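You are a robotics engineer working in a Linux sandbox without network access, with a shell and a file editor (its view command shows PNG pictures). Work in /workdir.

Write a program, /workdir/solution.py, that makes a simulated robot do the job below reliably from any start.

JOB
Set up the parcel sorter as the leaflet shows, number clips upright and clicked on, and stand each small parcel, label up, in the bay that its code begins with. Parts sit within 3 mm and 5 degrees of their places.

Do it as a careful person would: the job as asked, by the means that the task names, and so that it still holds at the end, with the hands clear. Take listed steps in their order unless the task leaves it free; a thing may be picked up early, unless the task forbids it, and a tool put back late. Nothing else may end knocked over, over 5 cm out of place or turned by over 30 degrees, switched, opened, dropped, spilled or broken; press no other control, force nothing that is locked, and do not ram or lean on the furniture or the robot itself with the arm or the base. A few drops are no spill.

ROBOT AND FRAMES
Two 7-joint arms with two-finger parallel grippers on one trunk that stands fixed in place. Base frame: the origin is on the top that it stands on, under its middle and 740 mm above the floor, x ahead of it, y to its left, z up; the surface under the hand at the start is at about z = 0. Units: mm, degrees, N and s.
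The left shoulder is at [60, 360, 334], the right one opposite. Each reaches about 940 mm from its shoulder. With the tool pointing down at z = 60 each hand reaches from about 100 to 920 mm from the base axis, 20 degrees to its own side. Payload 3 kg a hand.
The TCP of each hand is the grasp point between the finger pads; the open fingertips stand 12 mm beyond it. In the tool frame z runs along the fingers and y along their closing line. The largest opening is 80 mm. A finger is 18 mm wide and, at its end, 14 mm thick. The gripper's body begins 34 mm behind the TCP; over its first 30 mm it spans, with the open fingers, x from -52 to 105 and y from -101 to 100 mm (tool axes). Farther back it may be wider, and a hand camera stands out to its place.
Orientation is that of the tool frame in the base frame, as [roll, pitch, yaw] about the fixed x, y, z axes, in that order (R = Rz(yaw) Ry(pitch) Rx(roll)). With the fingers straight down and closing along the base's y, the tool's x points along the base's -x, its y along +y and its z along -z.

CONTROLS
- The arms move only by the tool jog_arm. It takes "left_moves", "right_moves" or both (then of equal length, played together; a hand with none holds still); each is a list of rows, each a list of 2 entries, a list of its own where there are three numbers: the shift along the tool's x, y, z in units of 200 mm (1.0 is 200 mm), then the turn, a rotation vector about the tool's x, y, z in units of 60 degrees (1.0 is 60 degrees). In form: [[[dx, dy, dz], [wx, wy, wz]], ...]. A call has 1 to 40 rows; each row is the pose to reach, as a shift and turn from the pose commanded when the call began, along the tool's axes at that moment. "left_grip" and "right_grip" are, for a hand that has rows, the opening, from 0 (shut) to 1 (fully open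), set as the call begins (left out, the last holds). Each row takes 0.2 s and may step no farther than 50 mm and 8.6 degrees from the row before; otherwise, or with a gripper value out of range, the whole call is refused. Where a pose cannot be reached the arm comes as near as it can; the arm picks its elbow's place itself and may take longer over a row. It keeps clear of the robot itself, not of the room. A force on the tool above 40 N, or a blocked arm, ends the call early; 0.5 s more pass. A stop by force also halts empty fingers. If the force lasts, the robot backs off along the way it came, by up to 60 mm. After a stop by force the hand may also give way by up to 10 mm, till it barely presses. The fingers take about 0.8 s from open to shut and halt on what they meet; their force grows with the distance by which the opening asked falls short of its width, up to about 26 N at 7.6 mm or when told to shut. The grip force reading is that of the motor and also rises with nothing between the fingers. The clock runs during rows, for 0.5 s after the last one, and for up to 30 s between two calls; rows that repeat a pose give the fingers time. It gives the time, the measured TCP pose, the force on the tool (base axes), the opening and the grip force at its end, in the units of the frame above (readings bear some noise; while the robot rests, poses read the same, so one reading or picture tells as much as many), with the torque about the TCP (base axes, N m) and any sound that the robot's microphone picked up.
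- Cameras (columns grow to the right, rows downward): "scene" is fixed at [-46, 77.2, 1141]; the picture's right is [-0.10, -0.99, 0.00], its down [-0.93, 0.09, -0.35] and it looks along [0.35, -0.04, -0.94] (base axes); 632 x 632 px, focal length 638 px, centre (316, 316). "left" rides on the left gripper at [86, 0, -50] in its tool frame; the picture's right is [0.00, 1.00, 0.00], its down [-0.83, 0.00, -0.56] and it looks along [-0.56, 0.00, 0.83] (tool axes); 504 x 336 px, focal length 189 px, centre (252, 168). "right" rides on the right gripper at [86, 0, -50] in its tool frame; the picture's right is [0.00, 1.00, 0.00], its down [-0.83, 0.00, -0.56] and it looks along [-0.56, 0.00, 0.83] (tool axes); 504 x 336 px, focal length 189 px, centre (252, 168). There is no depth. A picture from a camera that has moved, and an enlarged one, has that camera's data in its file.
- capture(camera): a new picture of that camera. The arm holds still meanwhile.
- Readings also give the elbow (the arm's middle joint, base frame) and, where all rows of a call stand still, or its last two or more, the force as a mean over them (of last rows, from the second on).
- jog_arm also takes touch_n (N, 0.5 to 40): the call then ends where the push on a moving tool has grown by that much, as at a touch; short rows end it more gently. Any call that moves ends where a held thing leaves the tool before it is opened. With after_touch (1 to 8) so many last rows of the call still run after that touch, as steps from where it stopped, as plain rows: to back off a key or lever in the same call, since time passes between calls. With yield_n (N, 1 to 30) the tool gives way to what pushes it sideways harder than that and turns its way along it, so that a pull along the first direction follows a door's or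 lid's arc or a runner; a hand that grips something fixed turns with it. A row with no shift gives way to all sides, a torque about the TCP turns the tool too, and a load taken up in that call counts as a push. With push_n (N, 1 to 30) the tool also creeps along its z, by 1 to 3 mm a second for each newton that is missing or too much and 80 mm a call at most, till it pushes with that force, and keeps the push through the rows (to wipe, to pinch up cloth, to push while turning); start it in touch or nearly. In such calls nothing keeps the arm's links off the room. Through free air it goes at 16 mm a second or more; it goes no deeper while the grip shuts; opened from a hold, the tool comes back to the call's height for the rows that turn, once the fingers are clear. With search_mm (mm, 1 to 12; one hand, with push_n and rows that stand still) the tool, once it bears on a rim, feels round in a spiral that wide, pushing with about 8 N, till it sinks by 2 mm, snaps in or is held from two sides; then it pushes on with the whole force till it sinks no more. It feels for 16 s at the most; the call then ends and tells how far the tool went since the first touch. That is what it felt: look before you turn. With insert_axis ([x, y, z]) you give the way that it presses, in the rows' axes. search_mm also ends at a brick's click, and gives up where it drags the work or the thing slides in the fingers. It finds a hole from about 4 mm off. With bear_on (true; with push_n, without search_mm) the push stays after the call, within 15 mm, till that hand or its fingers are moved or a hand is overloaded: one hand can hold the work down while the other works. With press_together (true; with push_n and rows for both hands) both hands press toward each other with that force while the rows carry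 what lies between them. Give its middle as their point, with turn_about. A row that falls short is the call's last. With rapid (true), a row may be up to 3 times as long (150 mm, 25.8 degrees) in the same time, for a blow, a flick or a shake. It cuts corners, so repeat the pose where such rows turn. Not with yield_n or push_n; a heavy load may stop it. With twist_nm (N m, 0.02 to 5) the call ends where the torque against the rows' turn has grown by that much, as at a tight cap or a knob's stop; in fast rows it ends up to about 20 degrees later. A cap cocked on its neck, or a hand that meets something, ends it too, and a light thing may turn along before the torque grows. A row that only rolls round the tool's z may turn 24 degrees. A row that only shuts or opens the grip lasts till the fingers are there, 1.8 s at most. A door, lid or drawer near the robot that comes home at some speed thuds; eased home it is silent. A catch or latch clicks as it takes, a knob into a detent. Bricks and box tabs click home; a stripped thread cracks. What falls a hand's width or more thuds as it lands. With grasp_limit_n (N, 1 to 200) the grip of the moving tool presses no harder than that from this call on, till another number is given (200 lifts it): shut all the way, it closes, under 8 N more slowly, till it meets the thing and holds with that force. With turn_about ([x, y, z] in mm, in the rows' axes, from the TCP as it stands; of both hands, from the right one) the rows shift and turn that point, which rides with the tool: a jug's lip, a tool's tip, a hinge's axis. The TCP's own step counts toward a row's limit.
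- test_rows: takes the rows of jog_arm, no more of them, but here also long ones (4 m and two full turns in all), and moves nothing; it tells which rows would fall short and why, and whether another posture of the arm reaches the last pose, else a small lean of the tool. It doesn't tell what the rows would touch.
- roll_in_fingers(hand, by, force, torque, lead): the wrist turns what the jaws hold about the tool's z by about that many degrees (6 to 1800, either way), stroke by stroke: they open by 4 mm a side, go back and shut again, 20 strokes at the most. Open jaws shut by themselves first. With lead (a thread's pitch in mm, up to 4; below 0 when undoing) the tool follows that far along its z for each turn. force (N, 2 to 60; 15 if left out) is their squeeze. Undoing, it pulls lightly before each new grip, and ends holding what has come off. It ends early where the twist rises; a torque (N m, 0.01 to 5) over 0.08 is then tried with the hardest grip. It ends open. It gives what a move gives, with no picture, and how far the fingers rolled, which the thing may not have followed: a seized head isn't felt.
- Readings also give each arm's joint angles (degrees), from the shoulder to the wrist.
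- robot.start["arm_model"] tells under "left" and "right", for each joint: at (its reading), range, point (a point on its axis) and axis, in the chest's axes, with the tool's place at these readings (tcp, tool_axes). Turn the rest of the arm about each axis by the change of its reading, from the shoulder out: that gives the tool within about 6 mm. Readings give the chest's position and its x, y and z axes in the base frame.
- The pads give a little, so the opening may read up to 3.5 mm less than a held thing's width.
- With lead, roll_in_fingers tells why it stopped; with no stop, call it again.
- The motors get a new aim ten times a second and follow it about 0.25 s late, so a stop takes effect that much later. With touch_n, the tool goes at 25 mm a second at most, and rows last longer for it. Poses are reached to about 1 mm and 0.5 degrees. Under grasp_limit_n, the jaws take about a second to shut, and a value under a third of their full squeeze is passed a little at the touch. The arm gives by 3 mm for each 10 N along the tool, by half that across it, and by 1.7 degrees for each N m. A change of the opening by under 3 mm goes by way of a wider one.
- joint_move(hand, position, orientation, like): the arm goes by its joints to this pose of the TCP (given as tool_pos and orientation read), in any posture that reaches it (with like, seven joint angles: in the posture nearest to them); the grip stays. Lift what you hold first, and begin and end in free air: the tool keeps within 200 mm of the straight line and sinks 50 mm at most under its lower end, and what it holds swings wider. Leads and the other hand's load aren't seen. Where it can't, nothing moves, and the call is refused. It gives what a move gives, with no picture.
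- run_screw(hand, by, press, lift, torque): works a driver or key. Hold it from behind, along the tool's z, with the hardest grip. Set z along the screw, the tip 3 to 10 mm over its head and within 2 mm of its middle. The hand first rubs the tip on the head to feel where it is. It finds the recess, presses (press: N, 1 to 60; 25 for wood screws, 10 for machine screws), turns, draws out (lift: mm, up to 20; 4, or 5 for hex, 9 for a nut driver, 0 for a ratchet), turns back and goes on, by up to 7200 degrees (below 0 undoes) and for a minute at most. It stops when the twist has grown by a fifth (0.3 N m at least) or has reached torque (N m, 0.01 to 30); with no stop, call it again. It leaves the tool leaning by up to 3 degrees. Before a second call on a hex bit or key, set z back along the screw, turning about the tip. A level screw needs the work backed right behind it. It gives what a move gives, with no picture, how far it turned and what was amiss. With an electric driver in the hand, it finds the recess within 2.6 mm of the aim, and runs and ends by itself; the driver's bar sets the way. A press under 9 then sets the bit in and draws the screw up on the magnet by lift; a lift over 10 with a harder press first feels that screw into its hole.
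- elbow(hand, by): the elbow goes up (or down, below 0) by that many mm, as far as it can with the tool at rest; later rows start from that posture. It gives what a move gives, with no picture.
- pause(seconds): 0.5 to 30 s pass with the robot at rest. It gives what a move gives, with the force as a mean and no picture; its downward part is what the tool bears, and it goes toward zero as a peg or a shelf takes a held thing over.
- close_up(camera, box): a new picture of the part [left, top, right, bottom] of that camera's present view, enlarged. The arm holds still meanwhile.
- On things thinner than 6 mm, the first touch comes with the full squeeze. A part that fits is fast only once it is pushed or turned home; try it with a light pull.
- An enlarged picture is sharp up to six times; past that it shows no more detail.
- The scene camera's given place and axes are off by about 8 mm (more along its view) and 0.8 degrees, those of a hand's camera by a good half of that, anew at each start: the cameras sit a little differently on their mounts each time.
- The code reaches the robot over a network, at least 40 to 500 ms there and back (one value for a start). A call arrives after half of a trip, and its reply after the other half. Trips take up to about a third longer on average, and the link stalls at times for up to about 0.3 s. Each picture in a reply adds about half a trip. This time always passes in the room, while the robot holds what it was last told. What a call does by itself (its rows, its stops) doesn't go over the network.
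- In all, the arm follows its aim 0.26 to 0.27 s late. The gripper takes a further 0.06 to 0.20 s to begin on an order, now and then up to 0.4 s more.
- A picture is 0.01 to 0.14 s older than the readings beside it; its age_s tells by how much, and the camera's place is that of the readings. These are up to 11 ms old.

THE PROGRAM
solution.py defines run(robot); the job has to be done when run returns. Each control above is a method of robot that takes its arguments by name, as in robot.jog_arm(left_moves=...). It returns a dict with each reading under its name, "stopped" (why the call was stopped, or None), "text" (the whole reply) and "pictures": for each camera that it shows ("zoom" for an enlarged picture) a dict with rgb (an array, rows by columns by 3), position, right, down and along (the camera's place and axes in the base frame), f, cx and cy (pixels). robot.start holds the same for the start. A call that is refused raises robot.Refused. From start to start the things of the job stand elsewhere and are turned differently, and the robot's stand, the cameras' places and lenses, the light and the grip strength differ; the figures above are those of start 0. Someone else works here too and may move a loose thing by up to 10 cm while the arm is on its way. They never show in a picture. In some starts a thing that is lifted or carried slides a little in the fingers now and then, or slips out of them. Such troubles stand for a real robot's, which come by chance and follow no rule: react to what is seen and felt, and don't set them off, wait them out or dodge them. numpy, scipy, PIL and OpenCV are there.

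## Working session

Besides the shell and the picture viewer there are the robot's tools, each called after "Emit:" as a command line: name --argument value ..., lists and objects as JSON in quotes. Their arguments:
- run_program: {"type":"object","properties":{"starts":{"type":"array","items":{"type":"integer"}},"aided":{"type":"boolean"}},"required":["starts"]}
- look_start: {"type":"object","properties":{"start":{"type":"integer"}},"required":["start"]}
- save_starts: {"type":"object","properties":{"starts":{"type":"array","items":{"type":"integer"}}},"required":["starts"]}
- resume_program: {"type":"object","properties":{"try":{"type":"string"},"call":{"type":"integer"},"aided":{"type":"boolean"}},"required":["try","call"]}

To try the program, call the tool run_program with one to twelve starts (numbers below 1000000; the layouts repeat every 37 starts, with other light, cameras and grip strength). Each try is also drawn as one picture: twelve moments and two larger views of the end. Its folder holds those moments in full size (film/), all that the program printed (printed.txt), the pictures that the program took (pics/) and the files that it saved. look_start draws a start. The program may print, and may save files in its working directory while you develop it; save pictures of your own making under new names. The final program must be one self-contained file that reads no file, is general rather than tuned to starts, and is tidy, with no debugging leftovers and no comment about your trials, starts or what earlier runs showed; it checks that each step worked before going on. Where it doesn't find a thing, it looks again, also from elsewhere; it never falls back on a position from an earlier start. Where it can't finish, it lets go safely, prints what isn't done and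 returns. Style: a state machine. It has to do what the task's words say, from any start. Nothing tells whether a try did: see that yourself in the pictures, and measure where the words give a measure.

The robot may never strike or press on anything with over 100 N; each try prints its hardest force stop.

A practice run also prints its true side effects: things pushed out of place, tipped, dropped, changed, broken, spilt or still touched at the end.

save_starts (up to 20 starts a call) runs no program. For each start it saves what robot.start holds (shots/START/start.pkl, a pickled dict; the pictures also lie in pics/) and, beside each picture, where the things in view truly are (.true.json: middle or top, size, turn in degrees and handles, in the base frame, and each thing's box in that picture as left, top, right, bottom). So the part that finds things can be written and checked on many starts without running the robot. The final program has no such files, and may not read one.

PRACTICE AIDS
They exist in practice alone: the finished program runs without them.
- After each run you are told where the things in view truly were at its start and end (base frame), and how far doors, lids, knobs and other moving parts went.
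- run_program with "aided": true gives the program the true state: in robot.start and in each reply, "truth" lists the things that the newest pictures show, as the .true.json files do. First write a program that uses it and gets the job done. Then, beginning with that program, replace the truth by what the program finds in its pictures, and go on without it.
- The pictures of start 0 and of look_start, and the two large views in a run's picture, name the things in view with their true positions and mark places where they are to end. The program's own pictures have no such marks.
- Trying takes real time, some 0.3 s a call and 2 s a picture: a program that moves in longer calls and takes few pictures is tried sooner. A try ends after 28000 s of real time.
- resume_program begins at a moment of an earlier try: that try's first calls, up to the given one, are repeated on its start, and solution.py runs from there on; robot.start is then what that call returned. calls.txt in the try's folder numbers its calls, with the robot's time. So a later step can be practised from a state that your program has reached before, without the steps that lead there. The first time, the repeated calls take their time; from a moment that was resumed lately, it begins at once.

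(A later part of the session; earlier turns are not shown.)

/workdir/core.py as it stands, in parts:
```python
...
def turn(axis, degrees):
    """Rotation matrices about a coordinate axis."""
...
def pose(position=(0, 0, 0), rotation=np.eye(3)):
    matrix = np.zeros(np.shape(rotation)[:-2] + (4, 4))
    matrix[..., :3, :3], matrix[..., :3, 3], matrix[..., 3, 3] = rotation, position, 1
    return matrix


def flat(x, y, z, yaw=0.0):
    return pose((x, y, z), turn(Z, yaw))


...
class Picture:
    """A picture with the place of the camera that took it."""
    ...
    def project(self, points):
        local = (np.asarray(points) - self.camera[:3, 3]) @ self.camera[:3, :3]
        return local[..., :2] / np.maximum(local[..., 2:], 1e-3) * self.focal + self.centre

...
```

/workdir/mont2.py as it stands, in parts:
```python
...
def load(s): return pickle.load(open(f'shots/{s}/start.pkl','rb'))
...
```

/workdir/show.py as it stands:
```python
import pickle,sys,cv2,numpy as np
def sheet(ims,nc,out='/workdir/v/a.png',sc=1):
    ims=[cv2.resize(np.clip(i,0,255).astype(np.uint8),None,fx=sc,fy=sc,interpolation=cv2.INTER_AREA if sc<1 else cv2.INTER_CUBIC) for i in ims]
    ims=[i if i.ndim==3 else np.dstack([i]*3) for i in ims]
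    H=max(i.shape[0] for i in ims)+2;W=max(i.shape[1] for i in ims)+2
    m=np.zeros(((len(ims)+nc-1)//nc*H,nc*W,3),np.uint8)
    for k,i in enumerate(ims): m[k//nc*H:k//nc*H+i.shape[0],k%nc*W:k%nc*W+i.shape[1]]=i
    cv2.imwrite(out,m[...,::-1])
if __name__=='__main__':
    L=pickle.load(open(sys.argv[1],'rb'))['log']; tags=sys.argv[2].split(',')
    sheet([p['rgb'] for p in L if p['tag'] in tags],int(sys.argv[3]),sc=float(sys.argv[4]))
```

```bash
cd /workdir; cat > data.py <<'E'
from core import *
import pickle,glob
np.set_printoptions(precision=2,suppress=True,linewidth=170)
def runs(pat='runs/012_*'): 
    for d in sorted(glob.glob(pat)): yield d,pickle.load(open(d+'/log.pkl','rb'))
def named(D,n): return [t for t in D['truth'] if t['name']==n]
def tpose(t): return flat(*t['centre'],t['yaw'])
def rect(pic,T,w,h,k):
    g=np.stack(np.meshgrid(np.arange(-w/2,w/2,k),-np.arange(-h/2,h/2,k),[0]),-1)[:,:,0]
    uv=pic.project(g@T[:3,:3].T+T[:3,3]).astype(np.float32); return cv2.remap(pic.rgb,uv[...,0],uv[...,1],cv2.INTER_CUBIC)
E
cat > t.py <<'E'
from data import *
from show import sheet
ims=[];ims2=[]
for d,D in runs():
    l=named(D,'sorter leaflet'); print(d,[(t['centre'],t['yaw'],t['size']) for t in l],len(named(D,'number clip')),len(named(D,'small parcel')))
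    if not l or len(ims)>3: continue
    F=flat(*l[0]['centre'][:2],0,l[0]['yaw']+90)@flat(-96.5,0,0)
    T=F@pose(rotation=turn(Y,-63))@flat(148.5,0,0,-90)
    p=[p for p in D['log'] if p['tag']=='zone'][1]
    im=rect(Picture(p,pose()),T,480,360,1).copy(); cv2.rectangle(im,(30,31),(450,328),(255,0,0)); ims.append(im)
    for tag in('rack','long'): ims2.append([p for p in D['log'] if p['tag']==tag][0]['rgb'])
print({t['name'] for t in D['truth']})
sheet(ims+ims2[:4],4,sc=.9)
E
python3 t.py
```

```text
runs/012_start111 [] 5 6
runs/012_start112 [] 5 6
runs/012_start113 [] 5 6
runs/012_start114 [] 5 6
runs/012_start115 [] 5 6
runs/012_start116 [] 5 6
runs/012_start117 [] 5 6
runs/012_start118 [] 5 6
runs/012_start119 [] 5 6
runs/012_start120 [] 5 6
runs/012_start121 [] 5 6
runs/012_start122 [] 5 6
{'short divider', 'number clip', 'long divider', 'small parcel'}Traceback (most recent call last):
  File "/workdir/t.py", line 13, in <module>
    sheet(ims+ims2[:4],4,sc=.9)
    ~~~~~^^^^^^^^^^^^^^^^^^^^^^
  File "/workdir/show.py", line 5, in sheet
    H=max(i.shape[0] for i in ims)+2;W=max(i.shape[1] for i in ims)+2
      ~~~^^^^^^^^^^^^^^^^^^^^^^^^^
ValueError: max() iterable argument is empty
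```

View /workdir/v/a.png

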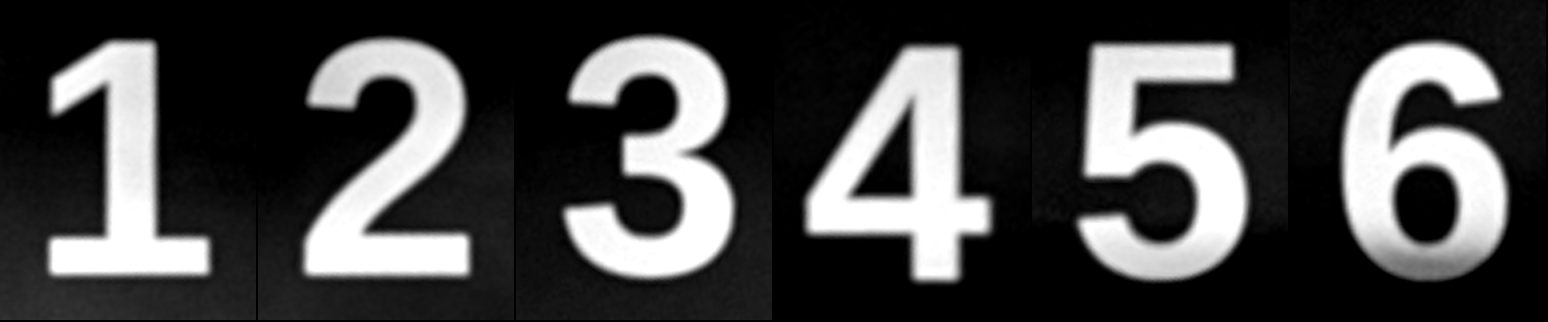

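```bash
cd /workdir && ls && wc -l src/*.py && cat src/a_geometry.py src/b_kit.py
```

```text
__pycache__
arm.py
build.py
cal.py
core.py
data.py
dev_survey.py
digits.npy
grid.py
kin.py
lay.py
lib.py
mont.py
mont2.py
mount4.npy
pics
runs
shots
show.py
solution.py
src
start0
stats.py
t.py
tile.py
v
   89 src/a_geometry.py
  141 src/b_kit.py
  100 src/c_arm.py
  122 src/d_hand.py
  227 src/e_planner.py
  679 total
"""Sets up the parcel sorter: dividers, number clips and parcels, in the leaflet's order.

Lengths are in mm and angles in degrees. A pose is a 4 x 4 matrix, in the base frame unless
its name says otherwise. The state machine is the class Job at the end of the file.
"""
import itertools
from dataclasses import dataclass, field
from functools import lru_cache

import cv2
import numpy as np
from scipy import ndimage, optimize
from scipy.spatial.transform import Rotation

# ---------------------------------------------------------------------------- geometry

X, Y, Z = range(3)
inverse = np.linalg.inv
norm = np.linalg.norm


def turn(axis, degrees):
    """Rotation matrices about a coordinate axis."""
    angle = np.radians(np.asarray(degrees, float))
    i, j = (axis + 1) % 3, (axis + 2) % 3
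    matrix = np.zeros(angle.shape + (3, 3))
    matrix[..., axis, axis] = 1
    matrix[..., i, i] = matrix[..., j, j] = np.cos(angle)
    matrix[..., j, i], matrix[..., i, j] = np.sin(angle), -np.sin(angle)
    return matrix


def pose(position=(0, 0, 0), rotation=np.eye(3)):
    matrix = np.zeros(np.shape(rotation)[:-2] + (4, 4))
    matrix[..., :3, :3], matrix[..., :3, 3], matrix[..., 3, 3] = rotation, position, 1
    return matrix


def flat(x, y, z, yaw=0.0):
    return pose((x, y, z), turn(Z, yaw))


def twist(six):
    """The pose of a shift followed by a rotation vector."""
    return pose(six[:3], Rotation.from_rotvec(six[3:], degrees=True).as_matrix())


def untwist(matrix):
    return np.r_[matrix[:3, 3], Rotation.from_matrix(matrix[:3, :3]).as_rotvec(degrees=True)]


def shifted(matrix, shift):
    return pose(shift) @ matrix


def raised(matrix, by):
    return shifted(matrix, (0, 0, by))


def apply(matrix, points):
    points = np.asarray(points, float)
    moved = np.atleast_2d(points) @ np.swapaxes(matrix[..., :3, :3], -1, -2) + matrix[..., None, :3, 3]
    return moved if points.ndim > 1 else moved[..., 0, :]


def yaw_of(matrix):
    return np.degrees(np.arctan2(matrix[1, 0], matrix[0, 0]))


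def difference(a, b):
    """Distance and angle between two poses."""
    six = untwist(inverse(a) @ b)
    return norm(six[:3]), norm(six[3:])


def corners(size):
    return np.array(list(itertools.product((-0.5, 0.5), repeat=3))) * size


def box_surface(low, high, step):
    lines = [np.linspace(a, b, int(np.ceil((b - a) / step)) + 1) for a, b in zip(low, high)]
    points = np.stack(np.meshgrid(*lines), -1).reshape(-1, 3)
    return points[(np.isclose(points, low) | np.isclose(points, high)).any(1)]


class Setback(Exception):
    """A step did not work; the state machine looks again and tries anew."""


# ---------------------------------------------------------------------------- the kit

# The tray's frame lies on the table under its middle, x towards the far wall and y to the left.
FLOOR, WALL_TOP, PEG_TOP = 5.8, 42.0, 52.0
BAYS = {n: np.array([35.5 if n < 4 else -35.5, 104.0 * (1 - (n - 1) % 3)]) for n in range(1, 7)}
PEGS = {n: np.array([77.2 * np.sign(x), y + 28]) for n, (x, y) in BAYS.items()}
SLOTS = (156.0, 52.0, -52.0, -156.0)
PARCEL_SIZES = {1: (89, 53, 62), 2: (83, 49, 72), 3: (91, 48, 55),
                4: (85, 54, 68), 5: (81, 51, 58), 6: (88, 50, 76)}
PARCEL_SPACING = 1.2  # each parcel stands this much outwards, to leave room for a finger
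LEAFLET_SIZE, LEAFLET_LEAN = (193, 420, 265), 63.0

# Fixed things, in the tray's frame: x from, x to, y from, y to, height.
TRAY_BLOCKS = [(-84, 84, -196, 196, FLOOR), (68.6, 84, -172, 172, WALL_TOP), (-84, -68.6, -172, 172, WALL_TOP)]
TRAY_BLOCKS += [(x - 3, x + 3, y - 6, y + 6, PEG_TOP) for x, y in PEGS.values()]
BENCH_BLOCKS = [(-66, 37, 208, 372, 14),  # rack of the short dividers
                (141, 170, -42, 42, 14),  # holder of the long divider
                (-92, 70, 412, 560, 37), (-80, 255, 572, 680, 30), (-110, 440, 680, 1400, 90),
                (190, 440, 730, 1400, 280),  # the neighbouring kit and its leaflet
                (435, 900, -1500, 2000, 2000), (-900, 900, -1500, -985, 2000)]  # walls
MAST_BLOCKS = [(-90, 88, -32, 32, 115), (-52, 52, -52, 52, 90), (-130, 32, -22, 22, 2000)]  # base frame


@dataclass(eq=False)
class Part:
    """A loose part. Its frame is at its middle, x along its length and z through its top."""
    kind: str
    number: int
    size: np.ndarray
    place: np.ndarray  # where it belongs, in the tray's frame
    pose: np.ndarray = None  # where it was last seen or put
    done: bool = False
    setbacks: int = 0
    failed_grasps: list = field(default_factory=list)

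    def __str__(self):
        return f"{self.kind} {self.number}" if self.number else self.kind

    @property
    def is_divider(self):
        return self.kind.endswith("divider")

    @property
    def upright(self):
        return self.pose[Z, Z] > 0.9

    def places(self, tray):
        """The poses in which it counts as fitted; a divider may go in either way round."""
        return [tray @ self.place @ flat(0, 0, 0, yaw) for yaw in ((0, 180) if self.is_divider else (0,))]


def kit_parts():
    """All parts, in the order of the leaflet."""
    def part(kind, number, size, xy, foot, yaw):
        return Part(kind, number, np.array(size, float), flat(*xy, foot + size[Z] / 2, yaw))

    parts = [part("short divider", k + 1, (148, 5, 36), (0, y), FLOOR, 0) for k, y in enumerate(SLOTS)]
    parts.append(part("long divider", 0, (344, 5, 36), (0, 0), FLOOR, 90))
    parts += [part("clip", n, (28, 17, 20), xy, WALL_TOP, -90) for n, xy in PEGS.items()]
    parts += [part("parcel", n, PARCEL_SIZES[n], (x + np.sign(x) * PARCEL_SPACING, y), FLOOR, -90)
              for n, (x, y) in BAYS.items()]
    return parts


class Obstacles:
    """Upright blocks standing on the table; a block with a lean has a sloping front."""

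    def __init__(self):
        self.blocks = []

    def add(self, frame, x0, x1, y0, y1, top, lean=None):
        middle = flat(*apply(frame, ((x0 + x1) / 2, (y0 + y1) / 2, 0))[:2], 0, yaw_of(frame))
        self.blocks.append((middle, (x1 - x0) / 2, (y1 - y0) / 2, top, lean))
        return self

    @classmethod
    def columns(cls, hands):
        """The arms' own bases, which a carried part must pass."""
        found = cls()
        for hand, yaw in itertools.product(hands, (0, 45)):
            found.add(flat(*hand.arm.shoulder[:2], 0, yaw), -62, 62, -62, 62, 400)
        return found

    def add_box(self, frame, size):
        level = frame[:3, np.argmin(np.abs(frame[Z, :3]))]
        upright = flat(0, 0, 0, np.degrees(np.arctan2(level[Y], level[X])))
        points = apply(inverse(upright) @ frame, corners(size))
        low, high = points.min(0), points.max(0)
        return self.add(upright, low[X], high[X], low[Y], high[Y], high[Z])

    def clearance(self, points, radii=0.0, enough=30.0):
        """The least gap between the blocks and each set of spheres, counted up to enough."""
        shape = points.shape[:-1]
        radii = np.broadcast_to(radii, shape).ravel()
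        points = points.reshape(-1, 3)
        gaps = np.full(len(points), enough)
        reach = radii.max() + enough
        low, high, bottoms = points.min(0) - reach, points.max(0) + reach, points[:, Z] - radii - enough
        for middle, half_x, half_y, top, lean in self.blocks:
            span = np.abs(middle[:2, :2]) @ (half_x, half_y)
            if top < low[Z] or (middle[:2, 3] + span < low[:2]).any() or (middle[:2, 3] - span > high[:2]).any():
                continue
            near = np.flatnonzero(bottoms < top)
            x, y, z = ((points[near] - middle[:3, 3]) @ middle[:3, :3]).T
            gap = np.maximum(np.maximum(np.abs(x) - half_x, np.abs(y) - half_y), z - top)
            if lean:
                gap = np.maximum(gap, z * np.cos(np.radians(lean)) - (x + half_x) * np.sin(np.radians(lean)))
            gaps[near] = np.minimum(gaps[near], gap - radii[near])
        return gaps.reshape(shape).min(-1)


class World:
    """What is known about the bench."""

    def __init__(self):
        self.tray = None
        self.leaflet = None  # its frame is on the table at the middle of its front edge, x backwards
        self.parts = kit_parts()
        self.surveyed = False

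    def obstacles(self, without=()):
        found = Obstacles()
        for block in MAST_BLOCKS:
            found.add(pose(), *block)
        if self.tray is None:
            return found.add(pose(), -200, 2000, -2000, 2000, 100).add(pose(), 440, 2000, -2000, 2000, 290)
        for block in TRAY_BLOCKS + BENCH_BLOCKS:
            found.add(self.tray, *block)
        depth, width, height = LEAFLET_SIZE
        if self.leaflet is None:
            found.add(self.tray, 165, 440, -330, 330, height + 10, LEAFLET_LEAN)
        else:
            found.add(self.leaflet, 0, depth, -width / 2, width / 2, height, LEAFLET_LEAN)
        if not self.surveyed:
            found.add(self.tray, -500, 440, -1000, 700, 85)
        for part in self.parts:
            if part.pose is not None and part not in without:
                found.add_box(part.pose, part.size)
        return found
```

```bash
cd /workdir && cat src/c_arm.py src/d_hand.py
```

```text
# ---------------------------------------------------------------------------- the arms

DOWN = np.diag([-1.0, 1.0, -1.0])
FULLY_OPEN = 80.0
PARK_HEADINGS = (60, 100, 15)  # outwards from straight ahead

# The gripper without its fingers, in the tool's frame: as points, and coarsely as spheres.
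PALM = np.vstack([box_surface((-23, -102, -52), (23, 102, -34), 8), box_surface((-30, -102, -100), (30, 102, -52), 20),
                  box_surface((-52, -17, -76), (-26, 17, -34), 10), box_surface((72, -15, -76), (105, 15, -40), 8),
                  box_surface((25, -8, -90), (72, 8, -60), 16)])
HAND_SPHERES = np.array([(0, 0, -130, 46), (0, 65, -118, 28), (0, -72, -62, 34), (0, -25, -62, 36), (0, 25, -62, 36),
                         (0, 72, -62, 34), (88, 0, -58, 25), (-38, 0, -55, 22), (0, -35, -8, 22), (0, 35, -8, 22)], float)


def finger_points(opening):
    x, across, z, side = np.meshgrid((-9, -3, 3, 9), (0, 0.5, 1), (12, 7, 2, -2, -6, -10, -14, -18, -26, -34), (-1, 1))
    thickness = np.interp(z, (-18, -2), (25, 14))
    return np.stack([x, side * (opening / 2 + across * thickness), z], -1).reshape(-1, 3)


def sphere_gap(a, b):
    """The least gap between two sets of spheres (x, y, z, radius)."""
    a, b = a[..., :, None, :], b[..., None, :, :]
    return (norm(a[..., :3] - b[..., :3], axis=-1) - a[..., 3] - b[..., 3]).min((-1, -2))


class Arm:
    """Kinematics and shape of one arm."""
    UPPER, OFFSET, FORE, SIDE, TOOL = 316.0, 82.5, 384.0, 88.0, 207.0
    TRUNK, DISTAL = slice(0, 11), slice(17, None)  # of its spheres

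    def __init__(self, model, chest):
        self.shoulder = np.add(model["point"][0], chest)
        self.signs = np.array([np.sign(model["axis"][0][Z]), 1] * 4)[:7]
        self.limits = np.array(model["range"], float)

    def frames(self, joints):
        q = np.moveaxis(np.asarray(joints, float) * self.signs, -1, 0)
        shoulder = pose(self.shoulder, turn(Z, q[0]))
        upper = shoulder @ pose(rotation=turn(Y, q[1]) @ turn(Z, q[2]))
        elbow = upper @ pose((self.OFFSET, 0, self.UPPER), turn(Y, q[3]))
        fore = elbow @ pose((-self.OFFSET, 0, self.FORE), turn(Z, q[4]))
        wrist = fore @ pose(rotation=turn(Y, q[5]))
        return shoulder, upper, elbow, fore, wrist, wrist @ pose((-self.SIDE, 0, self.TOOL), turn(Z, q[6]))

    def tool(self, joints):
        return self.frames(joints)[-1]

    def spheres(self, joints):
        shoulder, upper, elbow, fore, wrist, tool = self.frames(joints)
        foot = pose(self.shoulder * (1, 1, 0)) + 0 * tool
        links = [(foot, [(-75, 0, 45, 78), (0, 0, 30, 72), (0, 0, 85, 68), (0, 0, 140, 61), (0, 0, 195, 61), (0, 0, 255, 61)]),
                 (shoulder, [(0, -75, 0, 56), (0, 0, 0, 58), (0, 75, 0, 56)]),
                 (upper, [(0, 0, 115, 57), (0, 0, 200, 58)]),
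                 (elbow, [(0, -58, 0, 55), (0, 58, 0, 55), (-75, 0, 85, 60)]),
                 (fore, [(0, 0, -215, 56), (0, -50, -120, 48), (0, 50, -120, 48), (0, -72, 0, 50), (0, 72, 0, 50)]),
                 (wrist, [(0, 0, 0, 52), (-88, 0, -30, 48), (-88, 0, 25, 46)]),
                 (tool, HAND_SPHERES)]
        centres = np.concatenate([apply(frame, np.array(balls)[:, :3]) for frame, balls in links], -2)
        radii = np.concatenate([np.array(balls)[:, 3:] for _, balls in links])
        return np.concatenate([centres, np.broadcast_to(radii, centres.shape[:-1] + (1,))], -1)

    def solutions(self, tool, last):
        """The two elbow-up postures for each angle of the last joint; NaN where there is none."""
        wrist = tool[:3, :3] @ turn(Z, -last * self.signs[6])
        x, y, z = ((tool[:3, 3] - self.shoulder) @ wrist - (-self.SIDE, 0, self.TOOL)).T
        upper, fore = np.hypot(self.UPPER, self.OFFSET), np.hypot(self.FORE, self.OFFSET)
        with np.errstate(invalid="ignore"):
            bend = np.arccos((x * x + y * y + z * z - upper ** 2 - fore ** 2) / (2 * upper * fore))
            bend += np.arctan2(self.OFFSET, self.UPPER) + np.arctan2(self.OFFSET, self.FORE)
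            spread = np.arccos((self.OFFSET * np.sin(bend) + self.UPPER * np.cos(bend) + self.FORE) / np.hypot(x, z))
        q6 = np.arctan2(-x, z) + np.array([[-1], [1]]) * spread
        q5 = np.arctan2(y, -x * np.cos(q6) - z * np.sin(q6))
        q4, q5, q6 = np.degrees([bend + 0 * q6, q5, q6])
        m = wrist @ turn(Y, -q6) @ turn(Z, -q5) @ turn(Y, -q4)
        side = np.where(m[..., 2, 0] < 0, 1, -1)
        q1, q2, q3 = np.degrees([np.arctan2(side * m[..., 1, 2], side * m[..., 0, 2]),
                                 side * np.arccos(np.clip(m[..., 2, 2], -1, 1)),
                                 np.arctan2(side * m[..., 2, 1], -side * m[..., 2, 0])])
        return (np.stack([q1, q2, q3, q4, q5, q6, last * self.signs[6] + 0 * q6], -1) * self.signs).reshape(-1, 7)

    def margin(self, joints):
        return np.nan_to_num(np.minimum(joints - self.limits[:, 0], self.limits[:, 1] - joints).min(-1), nan=-99)

    def postures(self, tool):
        """Usable postures for a tool pose, and how strained each of them is."""
        joints = self.solutions(tool, np.arange(*self.limits[6], 2.0))
        joints = joints[(self.margin(joints) > 3) & (np.abs(joints[:, 4]) < 125)]
        _, _, elbow, fore, _, _ = self.frames(joints)
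        out, reach = elbow[:, :3, 3] - self.shoulder, fore[:, :3, 3] - self.shoulder
        swing = np.abs(out[:, X] * reach[:, Y] - out[:, Y] * reach[:, X]) / norm(reach[:, :2], axis=1)
        strain = swing / 80 + np.abs(joints[:, 4]) / 60 + np.maximum(0, 15 - self.margin(joints)) / 4
        usable = out[:, Z] > 60
        return joints[usable], strain[usable]

    def park(self, heading):
        side = np.sign(self.shoulder[Y])
        return np.array([side * heading, -45, 0, 135, 0, 90, 0]) * self.signs


# ---------------------------------------------------------------------------- hands and cameras

class Picture:
    """A picture with the place of the camera that took it."""

    def __init__(self, data, mount):
        axes = Rotation.from_matrix(np.transpose([data["right"], data["down"], data["along"]])).as_matrix()
        self.rgb = np.asarray(data["rgb"], np.float32)
        self.stated = pose(data["position"], axes)
        self.camera = self.stated @ mount
        self.focal, self.centre = data["f"], np.array([data["cx"], data["cy"]]) - 0.5
        self.size = np.array(self.rgb.shape[1::-1])

    def project(self, points):
        local = (np.asarray(points) - self.camera[:3, 3]) @ self.camera[:3, :3]
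        return local[..., :2] / np.maximum(local[..., 2:], 1e-3) * self.focal + self.centre

    def ray(self, pixels):
        plane = (np.asarray(pixels) - self.centre) / self.focal
        return np.concatenate([plane, np.ones_like(plane[..., :1])], -1) @ self.camera[:3, :3].T

    def at_height(self, pixels, height):
        ray = self.ray(pixels)
        return self.camera[:3, 3] + ray * (height - self.camera[Z, 3]) / np.minimum(ray[..., 2:], -1e-3)

    def shows(self, points, border=1):
        pixels = self.project(points)
        return ((pixels >= border) & (pixels <= self.size - 1 - border)).all(-1)


class Hand:
    """One arm's controls and latest readings."""

    def __init__(self, robot, name, readings):
        self.robot, self.name, self.readings = robot, name, readings
        self.arm = Arm(robot.start["arm_model"][name], robot.start["chest position"])
        self.aim = self.tool  # the commanded pose, from which jog rows count
        self.mount = pose()  # how the camera sits, against its stated place
        view = Picture(robot.start["pictures"][name], self.mount)
        self.stated_lens, self.view = inverse(self.tool) @ view.stated, view
        self.parked = None

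    @property
    def tool(self):
        angles = self.readings[f"{self.name}_orientation"]
        return pose(self.readings[f"{self.name}_tool_pos"], Rotation.from_euler("xyz", angles, degrees=True).as_matrix())

    @property
    def joints(self):
        return np.array(self.readings[f"{self.name}_joint angles"], float)

    @property
    def width(self):
        return self.readings[f"{self.name}_width"]

    @property
    def force(self):
        return np.array(self.readings[f"{self.name}_ft_force"], float)

    @property
    def lens(self):
        """The camera's pose in the tool's frame."""
        return self.stated_lens @ self.mount

    def within_reach(self, tool):
        return norm(apply(tool, (0, 0, -Arm.TOOL)) - self.arm.shoulder) < 805

    def rows(self, goal, step, hold=0):
        six = untwist(inverse(self.aim) @ goal)
        count = int(np.ceil(max(norm(six[:3]) / step, norm(six[3:]) / 8, 1)))
        shares = [k / count for k in range(1, count + 1)] + [1] * hold
        return {f"{self.name}_moves": [[list(six[:3] * s / 200), list(six[3:] * s / 60)] for s in shares]}

    def can_jog(self, goal):
        return "short" not in self.robot.test_rows(**self.rows(goal, 30))["text"]

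    def jog(self, goal, step=30, hold=0, opening=None, **options):
        """Moves straight to a pose, and returns the reply."""
        if opening is not None:
            options[f"{self.name}_grip"] = float(np.clip(opening / FULLY_OPEN, 0, 1))
        reply = self.robot.jog_arm(**self.rows(goal, step, hold), **options)
        self.readings.update(reply)
        self.parked = None
        if "push_n" in options:
            self.aim = self.tool
        elif reply["stopped"]:
            way, got = untwist(inverse(self.aim) @ goal), untwist(inverse(self.aim) @ self.tool)
            self.aim = self.aim @ twist(way * np.clip(got[:3] @ way[:3] / max(way[:3] @ way[:3], 1e-6), 0, 1))
        else:
            self.aim = goal
        return reply

    def grip(self, opening, **options):
        return self.jog(self.aim, opening=opening, **options)

    def swing(self, joints):
        """Goes by the joints to a posture."""
        goal = self.arm.tool(joints)
        angles = Rotation.from_matrix(goal[:3, :3]).as_euler("xyz", degrees=True)
        try:
            reply = self.robot.joint_move(hand=self.name, position=goal[:3, 3].tolist(),
                                          orientation=angles.tolist(), like=joints.tolist())
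        except self.robot.Refused as refusal:
            raise Setback(f"the {self.name} arm cannot go that way ({refusal})") from None
        self.readings.update(reply)
        self.aim, self.parked = self.tool if reply["stopped"] else goal, None
        if reply["stopped"]:
            raise Setback(f"the {self.name} arm was stopped ({reply['stopped']})")

    def photograph(self, points=None):
        """A picture by the hand's camera, enlarged round the points if there are any."""
        if points is None:
            return Picture(self.robot.capture(camera=self.name)["pictures"][self.name], self.mount)
        view = self.view
        view.camera = self.tool @ self.lens
        pixels = np.clip(view.project(points), 0, view.size)
        box = view.size * np.clip((np.ptp(pixels, axis=0) / view.size).max(), 1 / 6, 1)
        low = np.clip((pixels.min(0) + pixels.max(0) - box) / 2, 0, view.size - box)
        reply = self.robot.close_up(camera=self.name, box=[int(round(v)) for v in (*low, *(low + box))])
        return Picture(reply["pictures"]["zoom"], self.mount)
```

```bash
cd /workdir && cat src/e_planner.py dev_survey.py data.py show.py lay.py build.py
```

```text
# ---------------------------------------------------------------------------- planning

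CARRY_HEIGHT = {"short divider": 72, "long divider": 72, "clip": 80, "parcel": 98}  # of a part's foot
DIVIDER_LEAN = 7.0  # how far the long divider can lean in its holder


@dataclass(eq=False)
class Grasp:
    tool: np.ndarray  # in the part's frame
    width: float
    cost: float
    tip: np.ndarray = field(default_factory=pose)  # how the part leans as the fingers shut, in its frame


@dataclass(eq=False)
class Stance:
    """How an arm stands to take or leave a part: it comes straight down from hover to tool."""
    hand: object
    tool: np.ndarray
    hover: np.ndarray
    joints: np.ndarray
    park: float  # where the other arm waits
    opening: float
    cost: float


@dataclass(eq=False)
class Transfer:
    part: Part
    grasp: Grasp
    pick: Stance
    goal: np.ndarray
    put: Stance
    final: bool


def grasps(part, at):
    """Ways to hold a part that rests at this pose, the most natural first."""
    up_axis = np.argmax(np.abs(at[Z, :3]))
    up, height = np.eye(3)[up_axis] * np.sign(at[Z, up_axis]), part.size[up_axis]
    if part.is_divider:
        depths = {6: 0, 0: 0.5, -3: 1} if height > 10 else {-8.5: 0}
        offsets = {0: 0, 25: 1, 50: 2.5} if part.kind == "short divider" else {0: 0, 30: 1, 60: 3}
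    elif part.kind == "clip":
        depths, offsets = {4: 0, 1.5: 0.3, -2: 1}, {0: 0, 5: 1}
    else:
        depths, offsets = {10: 0, 4: 0.3, 0: 0.6, -2.5: 1.2}, {0: 0, 6: 0.2, 18: 1.5, 30: 3}
    pitches = {0: 0, 15: 1, -15: 1.2, 25: 2, -25: 2.4, 35: 3, -35: 4, 45: 4.5, 55: 6}
    found = []
    for axis, side in itertools.product(range(3), (1, -1)):
        if axis == up_axis or part.size[axis] > FULLY_OPEN - 3:
            continue
        across = np.eye(3)[axis] * side
        level = np.column_stack([np.cross(up, across), across, -up])
        for depth, offset, pitch in itertools.product(depths, {*offsets, *(-o for o in offsets)}, pitches):
            if abs(offset) + 9 <= np.abs(level[:, X]) @ part.size / 2:
                tool = pose(up * (height / 2 - depth) + level[:, X] * offset, level @ turn(Y, pitch))
                found.append(Grasp(tool, part.size[axis], depths[depth] + offsets[abs(offset)] + pitches[pitch]))
    if part.kind == "long divider" and up_axis == Z:
        foot = pose(-up * height / 2)
        found += [Grasp(g.tool, g.width, g.cost + 0.5, foot @ pose(rotation=turn(X, lean)) @ inverse(foot))
                  for g in found for lean in (DIVIDER_LEAN, -DIVIDER_LEAN)]
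    return sorted(found, key=lambda grasp: grasp.cost)


class Planner:
    """Finds grasps, postures and routes that keep clear of the bench and of the robot itself."""

    def __init__(self, world, hands):
        self.world, self.hands = world, hands

    def other(self, hand):
        return next(h for h in self.hands if h is not hand)

    def room(self, part, at, tool, width, obstacles, placing):
        """The opening and a cost for tightness, or None where the gripper does not fit."""
        palm, fingers = apply(tool, PALM), apply(tool, finger_points(width))
        if palm[:, Z].min() < 5 or fingers[:, Z].min() < 1.4:
            return None
        palm_gap = obstacles.clearance(palm, enough=14)
        if palm_gap < 2.5 or Obstacles().add_box(at, part.size).clearance(palm) < 3:
            return None
        options = []
        for play in (4, 2.5, 1.5) if placing else (9, 6, 4, 2.5):
            opening = min(width + 2 * play, FULLY_OPEN)
            gap = obstacles.clearance(apply(tool, finger_points(opening)), enough=6)
            if gap > (-1.5 if placing else 1.5):
                options.append(((6 - gap) * 0.5 + max(0, 6 - play) * (0.15 if placing else 0.4), opening))
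        if not options:
            return None
        cost, opening = min(options)
        return opening, cost + (14 - palm_gap) * 0.25

    def parking(self, hand, spheres):
        """The heading at which the other arm is out of the way of these spheres."""
        idle = self.other(hand)
        for heading in sorted(PARK_HEADINGS, key=lambda heading: heading != idle.parked):
            if sphere_gap(idle.arm.spheres(idle.arm.park(heading)), spheres).min() > 35:
                return heading
        return None

    def posture(self, hand, tools, obstacles):
        """Joints for the first tool pose from which the others can be reached, parking and strain."""
        arm = hand.arm
        options = []
        for tool in tools:
            options.append(arm.postures(tool))
            if not len(options[-1][0]):
                return None
        joints, strain = options[0]
        chains = [joints]
        for others, other_strain in options[1:]:
            steps = np.abs(chains[-1][:, None] - others)
            effort = other_strain + np.maximum(0, steps[..., 4] + steps[..., 6] - 20) / 25
            chains.append(others[effort.argmin(1)])
            strain = strain + effort.min(1)
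        chains, strain = np.stack(chains, 1), strain / len(tools)
        for index in np.argsort(strain)[:24:4]:
            spheres = arm.spheres(chains[index])
            if sphere_gap(spheres[:, arm.TRUNK], spheres[:, arm.DISTAL]).min() < 14:
                continue
            links = spheres[:, arm.TRUNK.stop:2 - len(HAND_SPHERES)]
            park = self.parking(hand, spheres)
            if park is not None and obstacles.clearance(links[..., :3], links[..., 3]).min() > 8:
                return chains[index, 0], park, strain[index]
        return None

    def stance(self, hand, part, at, tool, room, obstacles):
        opening, cost = room
        usual = CARRY_HEIGHT[part.kind] - apply(at, corners(part.size))[:, Z].min()
        for lift, extra in ((usual, 0), (48, 1.5))[:1 + (usual > 55)]:
            found = self.posture(hand, [raised(tool, lift), raised(tool, lift / 2), tool], obstacles)
            if found:
                joints, park, strain = found
                return Stance(hand, tool, raised(tool, lift), joints, park, opening, cost + strain + extra)
        return None

    def picks(self, part, at, obstacles, hands=None):
        """Each grasp that fits, with a function that gives a hand's stance for it."""
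        for grasp in grasps(part, at):
            tool = at @ grasp.tip @ grasp.tool
            able = [hand for hand in hands or self.hands if hand.within_reach(tool)
                    and not any(hand is h and max(difference(tool, t)) < 12 for h, t in part.failed_grasps)]
            room = able and self.room(part, at, tool, grasp.width, obstacles, placing=False)
            for hand in able if room else ():
                yield grasp, hand, tool, room

    def put(self, hand, part, goal, grasp, obstacles):
        tool = goal @ grasp.tool
        room = hand.within_reach(tool) and self.room(part, goal, tool, grasp.width, obstacles, placing=True)
        return self.stance(hand, part, goal, tool, room, obstacles) if room else None

    def direct(self, part, at, goals, obstacles, hands=None, patience=2.0):
        """The best way to take a part from at to one of the goals with a single grasp."""
        best, least = None, np.inf
        for grasp, hand, tool, room in self.picks(part, at, obstacles, hands):
            if grasp.cost + patience > least:
                break
            if grasp.cost + room[1] > least:
                continue
            pick = self.stance(hand, part, at, tool, room, obstacles)
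            for goal in goals if pick else ():
                put = self.put(hand, part, goal, grasp, obstacles)
                cost = put and grasp.cost + pick.cost + put.cost + 0.4 * (hand.parked is not None)
                if put and cost < least:
                    best, least = Transfer(part, grasp, pick, goal, put, final=True), cost
        return best

    def path_gap(self, hand, start, end, load, obstacles):
        """The gaps that the moving arm keeps along a straight way between two postures."""
        arm, idle = hand.arm, self.other(hand)
        count = int(max(np.abs(end - start).max() / 5, norm(arm.tool(end) - arm.tool(start)) / 18)) + 3
        joints = np.linspace(start, end, count)
        spheres = arm.spheres(joints)
        points = apply(arm.tool(joints), np.vstack([PALM[::3], finger_points(hand.width)[::2], load]))
        links = spheres[:, arm.TRUNK.stop:2 - len(HAND_SPHERES)]
        return np.min([obstacles.clearance(points), points[..., Z].min(-1),
                       obstacles.clearance(links[..., :3], links[..., 3]),
                       sphere_gap(spheres[:, arm.TRUNK], spheres[:, arm.DISTAL]),
                       sphere_gap(spheres, idle.arm.spheres(idle.joints)) - 8,
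                       Obstacles.columns(self.hands).clearance(points[:, len(points[0]) - len(load) - 1:])], 0)

    def route(self, hand, end, obstacles, load=np.zeros((0, 3))):
        """Postures to pass on the way to end, as low as the things below allow."""
        arm, start = hand.arm, hand.joints

        def lifted(joints, height):
            tool = arm.tool(joints)
            if height <= tool[Z, 3] + 5:
                return joints
            options, strain = arm.postures(raised(tool, height - tool[Z, 3]))
            return options[np.argmin(norm(options - joints, axis=1) / 30 + strain)] if len(options) else joints

        def drawn_in(joints):
            neutral = arm.park(0) + (0, 25, 0, -5, 0, -20, 0)
            neutral[[0, 6]] = joints[0] + joints[2], np.clip(joints[6] + joints[4], *arm.limits[6] + (5, -5))
            return neutral

        @lru_cache(None)
        def clear(a, b):
            gaps = self.path_gap(hand, np.array(a), np.array(b), load, obstacles)
            slack = np.minimum(np.arange(len(gaps)), np.arange(len(gaps))[::-1]) * 3.0
            return (gaps > np.minimum(14, min(gaps[0], gaps[-1]) - 1.5 + np.maximum(0, slack - 6))).all()

        low, high = sorted(arm.tool(joints)[Z, 3] for joints in (start, end))
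        ways = [[]] + [[lifted(start, z), lifted(end, z)] for z in (high, low + 45, low + 90, low + 150, 330, 420)]
        ways += [[*first, drawn_in(start), drawn_in(end), *last] for z in (0, low + 70, low + 150, 330)
                 for first, last in [([lifted(start, z)], [lifted(end, z)])]]
        for way in ways:
            stops = [stop for stop, _ in itertools.groupby(map(tuple, [start, *way, end]))]
            if all(clear(a, b) for a, b in zip(stops, stops[1:])):
                return [np.array(stop) for stop in stops[1:]]
        return None

    def viewpoints(self, hand, target, distance, headings=range(0, 360, 30), slopes=(85, 70, 55, 40)):
        """Postures from which the hand's camera looks at a point: heading, slope, joints, parking, strain."""
        obstacles = self.world.obstacles()
        for slope, heading in itertools.product(slopes, headings):
            camera = turn(Z, heading) @ DOWN @ turn(Y, slope - 90) @ turn(Z, 90) @ turn(X, -8)
            sight = turn(Z, heading) @ turn(Y, slope) @ (distance, 0, 0)
            tool = pose(target - sight, camera) @ inverse(hand.lens)
            if hand.within_reach(tool) and obstacles.clearance(apply(tool, np.vstack([PALM, finger_points(80)]))) > 20:
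                found = self.posture(hand, [tool], obstacles)
                if found:
                    yield (heading, slope, *found)



import pickle,time
def run(robot):
    readings=dict(robot.start); hands=[Hand(robot,n,readings) for n in('left','right')]; W=World(); P=Planner(W,hands); L,R=hands
    log=[]; truth={}; moves=[]
    class Spy:
        Refused=robot.Refused
        def __getattr__(s,n):
            def f(**k):
                r=getattr(robot,n)(**k)
                if n in('capture','close_up'):
                    h=[x for x in hands if x.name==k['camera']][0]
                    d=dict(list(r['pictures'].values())[0]); d.update(hand=h.name,tag=s.tag,tool=h.tool,truth=r['truth'],width=h.width); log.append(d)
                    for t in r['truth']: truth[(t['name'],tuple(t['centre']))]=t
                return r
            return f
    spy=Spy()
    for h in hands: h.robot=spy
    def go(h,q):
        way=P.route(h,q,W.obstacles())
        if way is None: print('NO ROUTE',h.name,h.joints,q.round()); raise Setback('no route')
        for w in way:
            moves.append([h.name,h.joints,w,P.other(h).joints,False]); h.swing(w); moves[-1][-1]=True
    def park(h,heading):
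        if h.parked!=heading: go(h,h.arm.park(heading)); h.parked=heading
    def visit(h,v):
        park(P.other(h),v[3]); go(h,v[2])
    for h in hands: h.jog(raised(h.aim,max(1,380-h.aim[2,3])),step=45)
    park(L,60)
    v=min(P.viewpoints(R,np.array([300,-145,0]),560),key=lambda v:v[4]+(85-v[1])/10+abs((v[0]+180)%360-180)/60); visit(R,v); spy.tag='find'; R.photograph()
    D=[t for t in truth.values() if t['name']=='long divider'][0]['centre']; W.tray=flat(D[0]-155.4,D[1],0)
    for h in(R,L):
        for d in(250,330,420,520):
            V=list(P.viewpoints(h,W.tray[:3,3],d))
            if len({v[0] for v in V})>=4: break
        sel=[]
        for k in range(3):
            sel.append(min(V,key=lambda v:v[4]+(85-v[1])/15-min([abs((v[0]-u[0]+180)%360-180) for u in sel]+[100])/12))
        sel.sort(key=lambda v:v[2][6])
        for v in sel:
            try: visit(h,v)
            except Setback as e: print(e); continue
            spy.tag='cal'; h.photograph(apply(W.tray,corners((150,280,12))))
    seen=set()
    for zone in((20,370),(-30,100),(-30,-170),(0,-430)):
        T=apply(W.tray,(*zone,0))
        h,v=min(((h,v) for h in hands for v in P.viewpoints(h,T,520,headings=(0,30,330,60,300))),key=lambda a:a[1][4]+(85-a[1][1])/8+abs((a[1][0]+180)%360-180)/60+(a[0].parked is not None)*.5)
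        try: visit(h,v)
        except Setback as e: print(e); continue
        spy.tag='zone'; pic=h.photograph(); spy.tag='zoom'
        for t in log[-1]['truth']:
            c=np.array(t['centre']); key=tuple(c)
            if t['name'] in('small parcel','number clip') and key not in seen and (abs(c[1]-T[1])<200 or zone[1]<-400) and pic.shows(c,25):
                seen.add(key); h.photograph(c+corners(np.array(t['size']).max()*np.array([1.2,1.2,.8])))
        if zone[1]==370: spy.tag='rack'; h.photograph(apply(W.tray,corners((200,200,60))+(-15,290,20)))
        if zone[1]==100: spy.tag='long'; h.photograph(apply(W.tray,corners((60,400,60))+(155,0,20)))
    pickle.dump(dict(log=log,moves=moves,truth=list(truth.values()),tray=W.tray),open('log.pkl','wb'))
from core import *
import pickle,glob
np.set_printoptions(precision=2,suppress=True,linewidth=170)
def runs(pat='runs/012_*'): 
    for d in sorted(glob.glob(pat)): yield d,pickle.load(open(d+'/log.pkl','rb'))
def named(D,n): return [t for t in D['truth'] if t['name']==n]
def tpose(t): return flat(*t['centre'],t['yaw'])
def rect(pic,T,w,h,k):
    g=np.stack(np.meshgrid(np.arange(-w/2,w/2,k),-np.arange(-h/2,h/2,k),[0]),-1)[:,:,0]
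    uv=pic.project(g@T[:3,:3].T+T[:3,3]).astype(np.float32); return cv2.remap(pic.rgb,uv[...,0],uv[...,1],cv2.INTER_CUBIC)
import pickle,sys,cv2,numpy as np
def sheet(ims,nc,out='/workdir/v/a.png',sc=1):
    ims=[cv2.resize(np.clip(i,0,255).astype(np.uint8),None,fx=sc,fy=sc,interpolation=cv2.INTER_AREA if sc<1 else cv2.INTER_CUBIC) for i in ims]
    ims=[i if i.ndim==3 else np.dstack([i]*3) for i in ims]
    H=max(i.shape[0] for i in ims)+2;W=max(i.shape[1] for i in ims)+2
    m=np.zeros(((len(ims)+nc-1)//nc*H,nc*W,3),np.uint8)
    for k,i in enumerate(ims): m[k//nc*H:k//nc*H+i.shape[0],k%nc*W:k%nc*W+i.shape[1]]=i
    cv2.imwrite(out,m[...,::-1])
if __name__=='__main__':
    L=pickle.load(open(sys.argv[1],'rb'))['log']; tags=sys.argv[2].split(',')
    sheet([p['rgb'] for p in L if p['tag'] in tags],int(sys.argv[3]),sc=float(sys.argv[4]))
import json,glob,numpy as np
def layout(s):
    T=[]
    for c in('scene','left','right'):
        for t in json.load(open(f'shots/{s}/pics/000_{c}.true.json'))['things']:
            if not any(u['name']==t['name'] and u['centre']==t['centre'] for u in T): T.append(t)
    return T
if __name__=='__main__':
  for s in range(37):
    T=layout(s); out=[]
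    y0=[t for t in T if t['name']=='long divider']
    for t in T:
        if t['name'] in('small parcel','number clip'):
            c=np.array(t['centre'][:2]); dl=np.hypot(*(c-[60,360])); dr=np.hypot(*(c-[60,-360]))
            d=min(dl,dr); b=[60,360] if dl<dr else [60,-360]
            az=np.degrees(np.arctan2(*(c-b)[::-1])); rel=abs((t['yaw']-az+90)%180-90)
            if d<260 or d>760 or np.hypot(*c)<170: out.append('%s(%d,%d) d%d/%d rel%d'%(t['name'][0].upper().replace('S','P').replace('N','C'),*c,d,max(dl,dr),rel))
    print(s,y0[0]['centre'][:2] if y0 else None,sum(t['name']=='small parcel' for t in T),sum(t['name']=='number clip' for t in T),[ (t['name'],t['centre'],t['yaw']) for t in T if 'leaf' in t['name']][:1],' '.join(out))
import glob,sys
src=''.join(open(f).read() for f in sorted(glob.glob('/workdir/src/[a-y]_*.py')))
extra=''.join(open(f).read() for f in sys.argv[1:])
open('/workdir/core.py','w').write(src)
open('/workdir/solution.py','w').write((src+extra).rstrip()+'\n')
```

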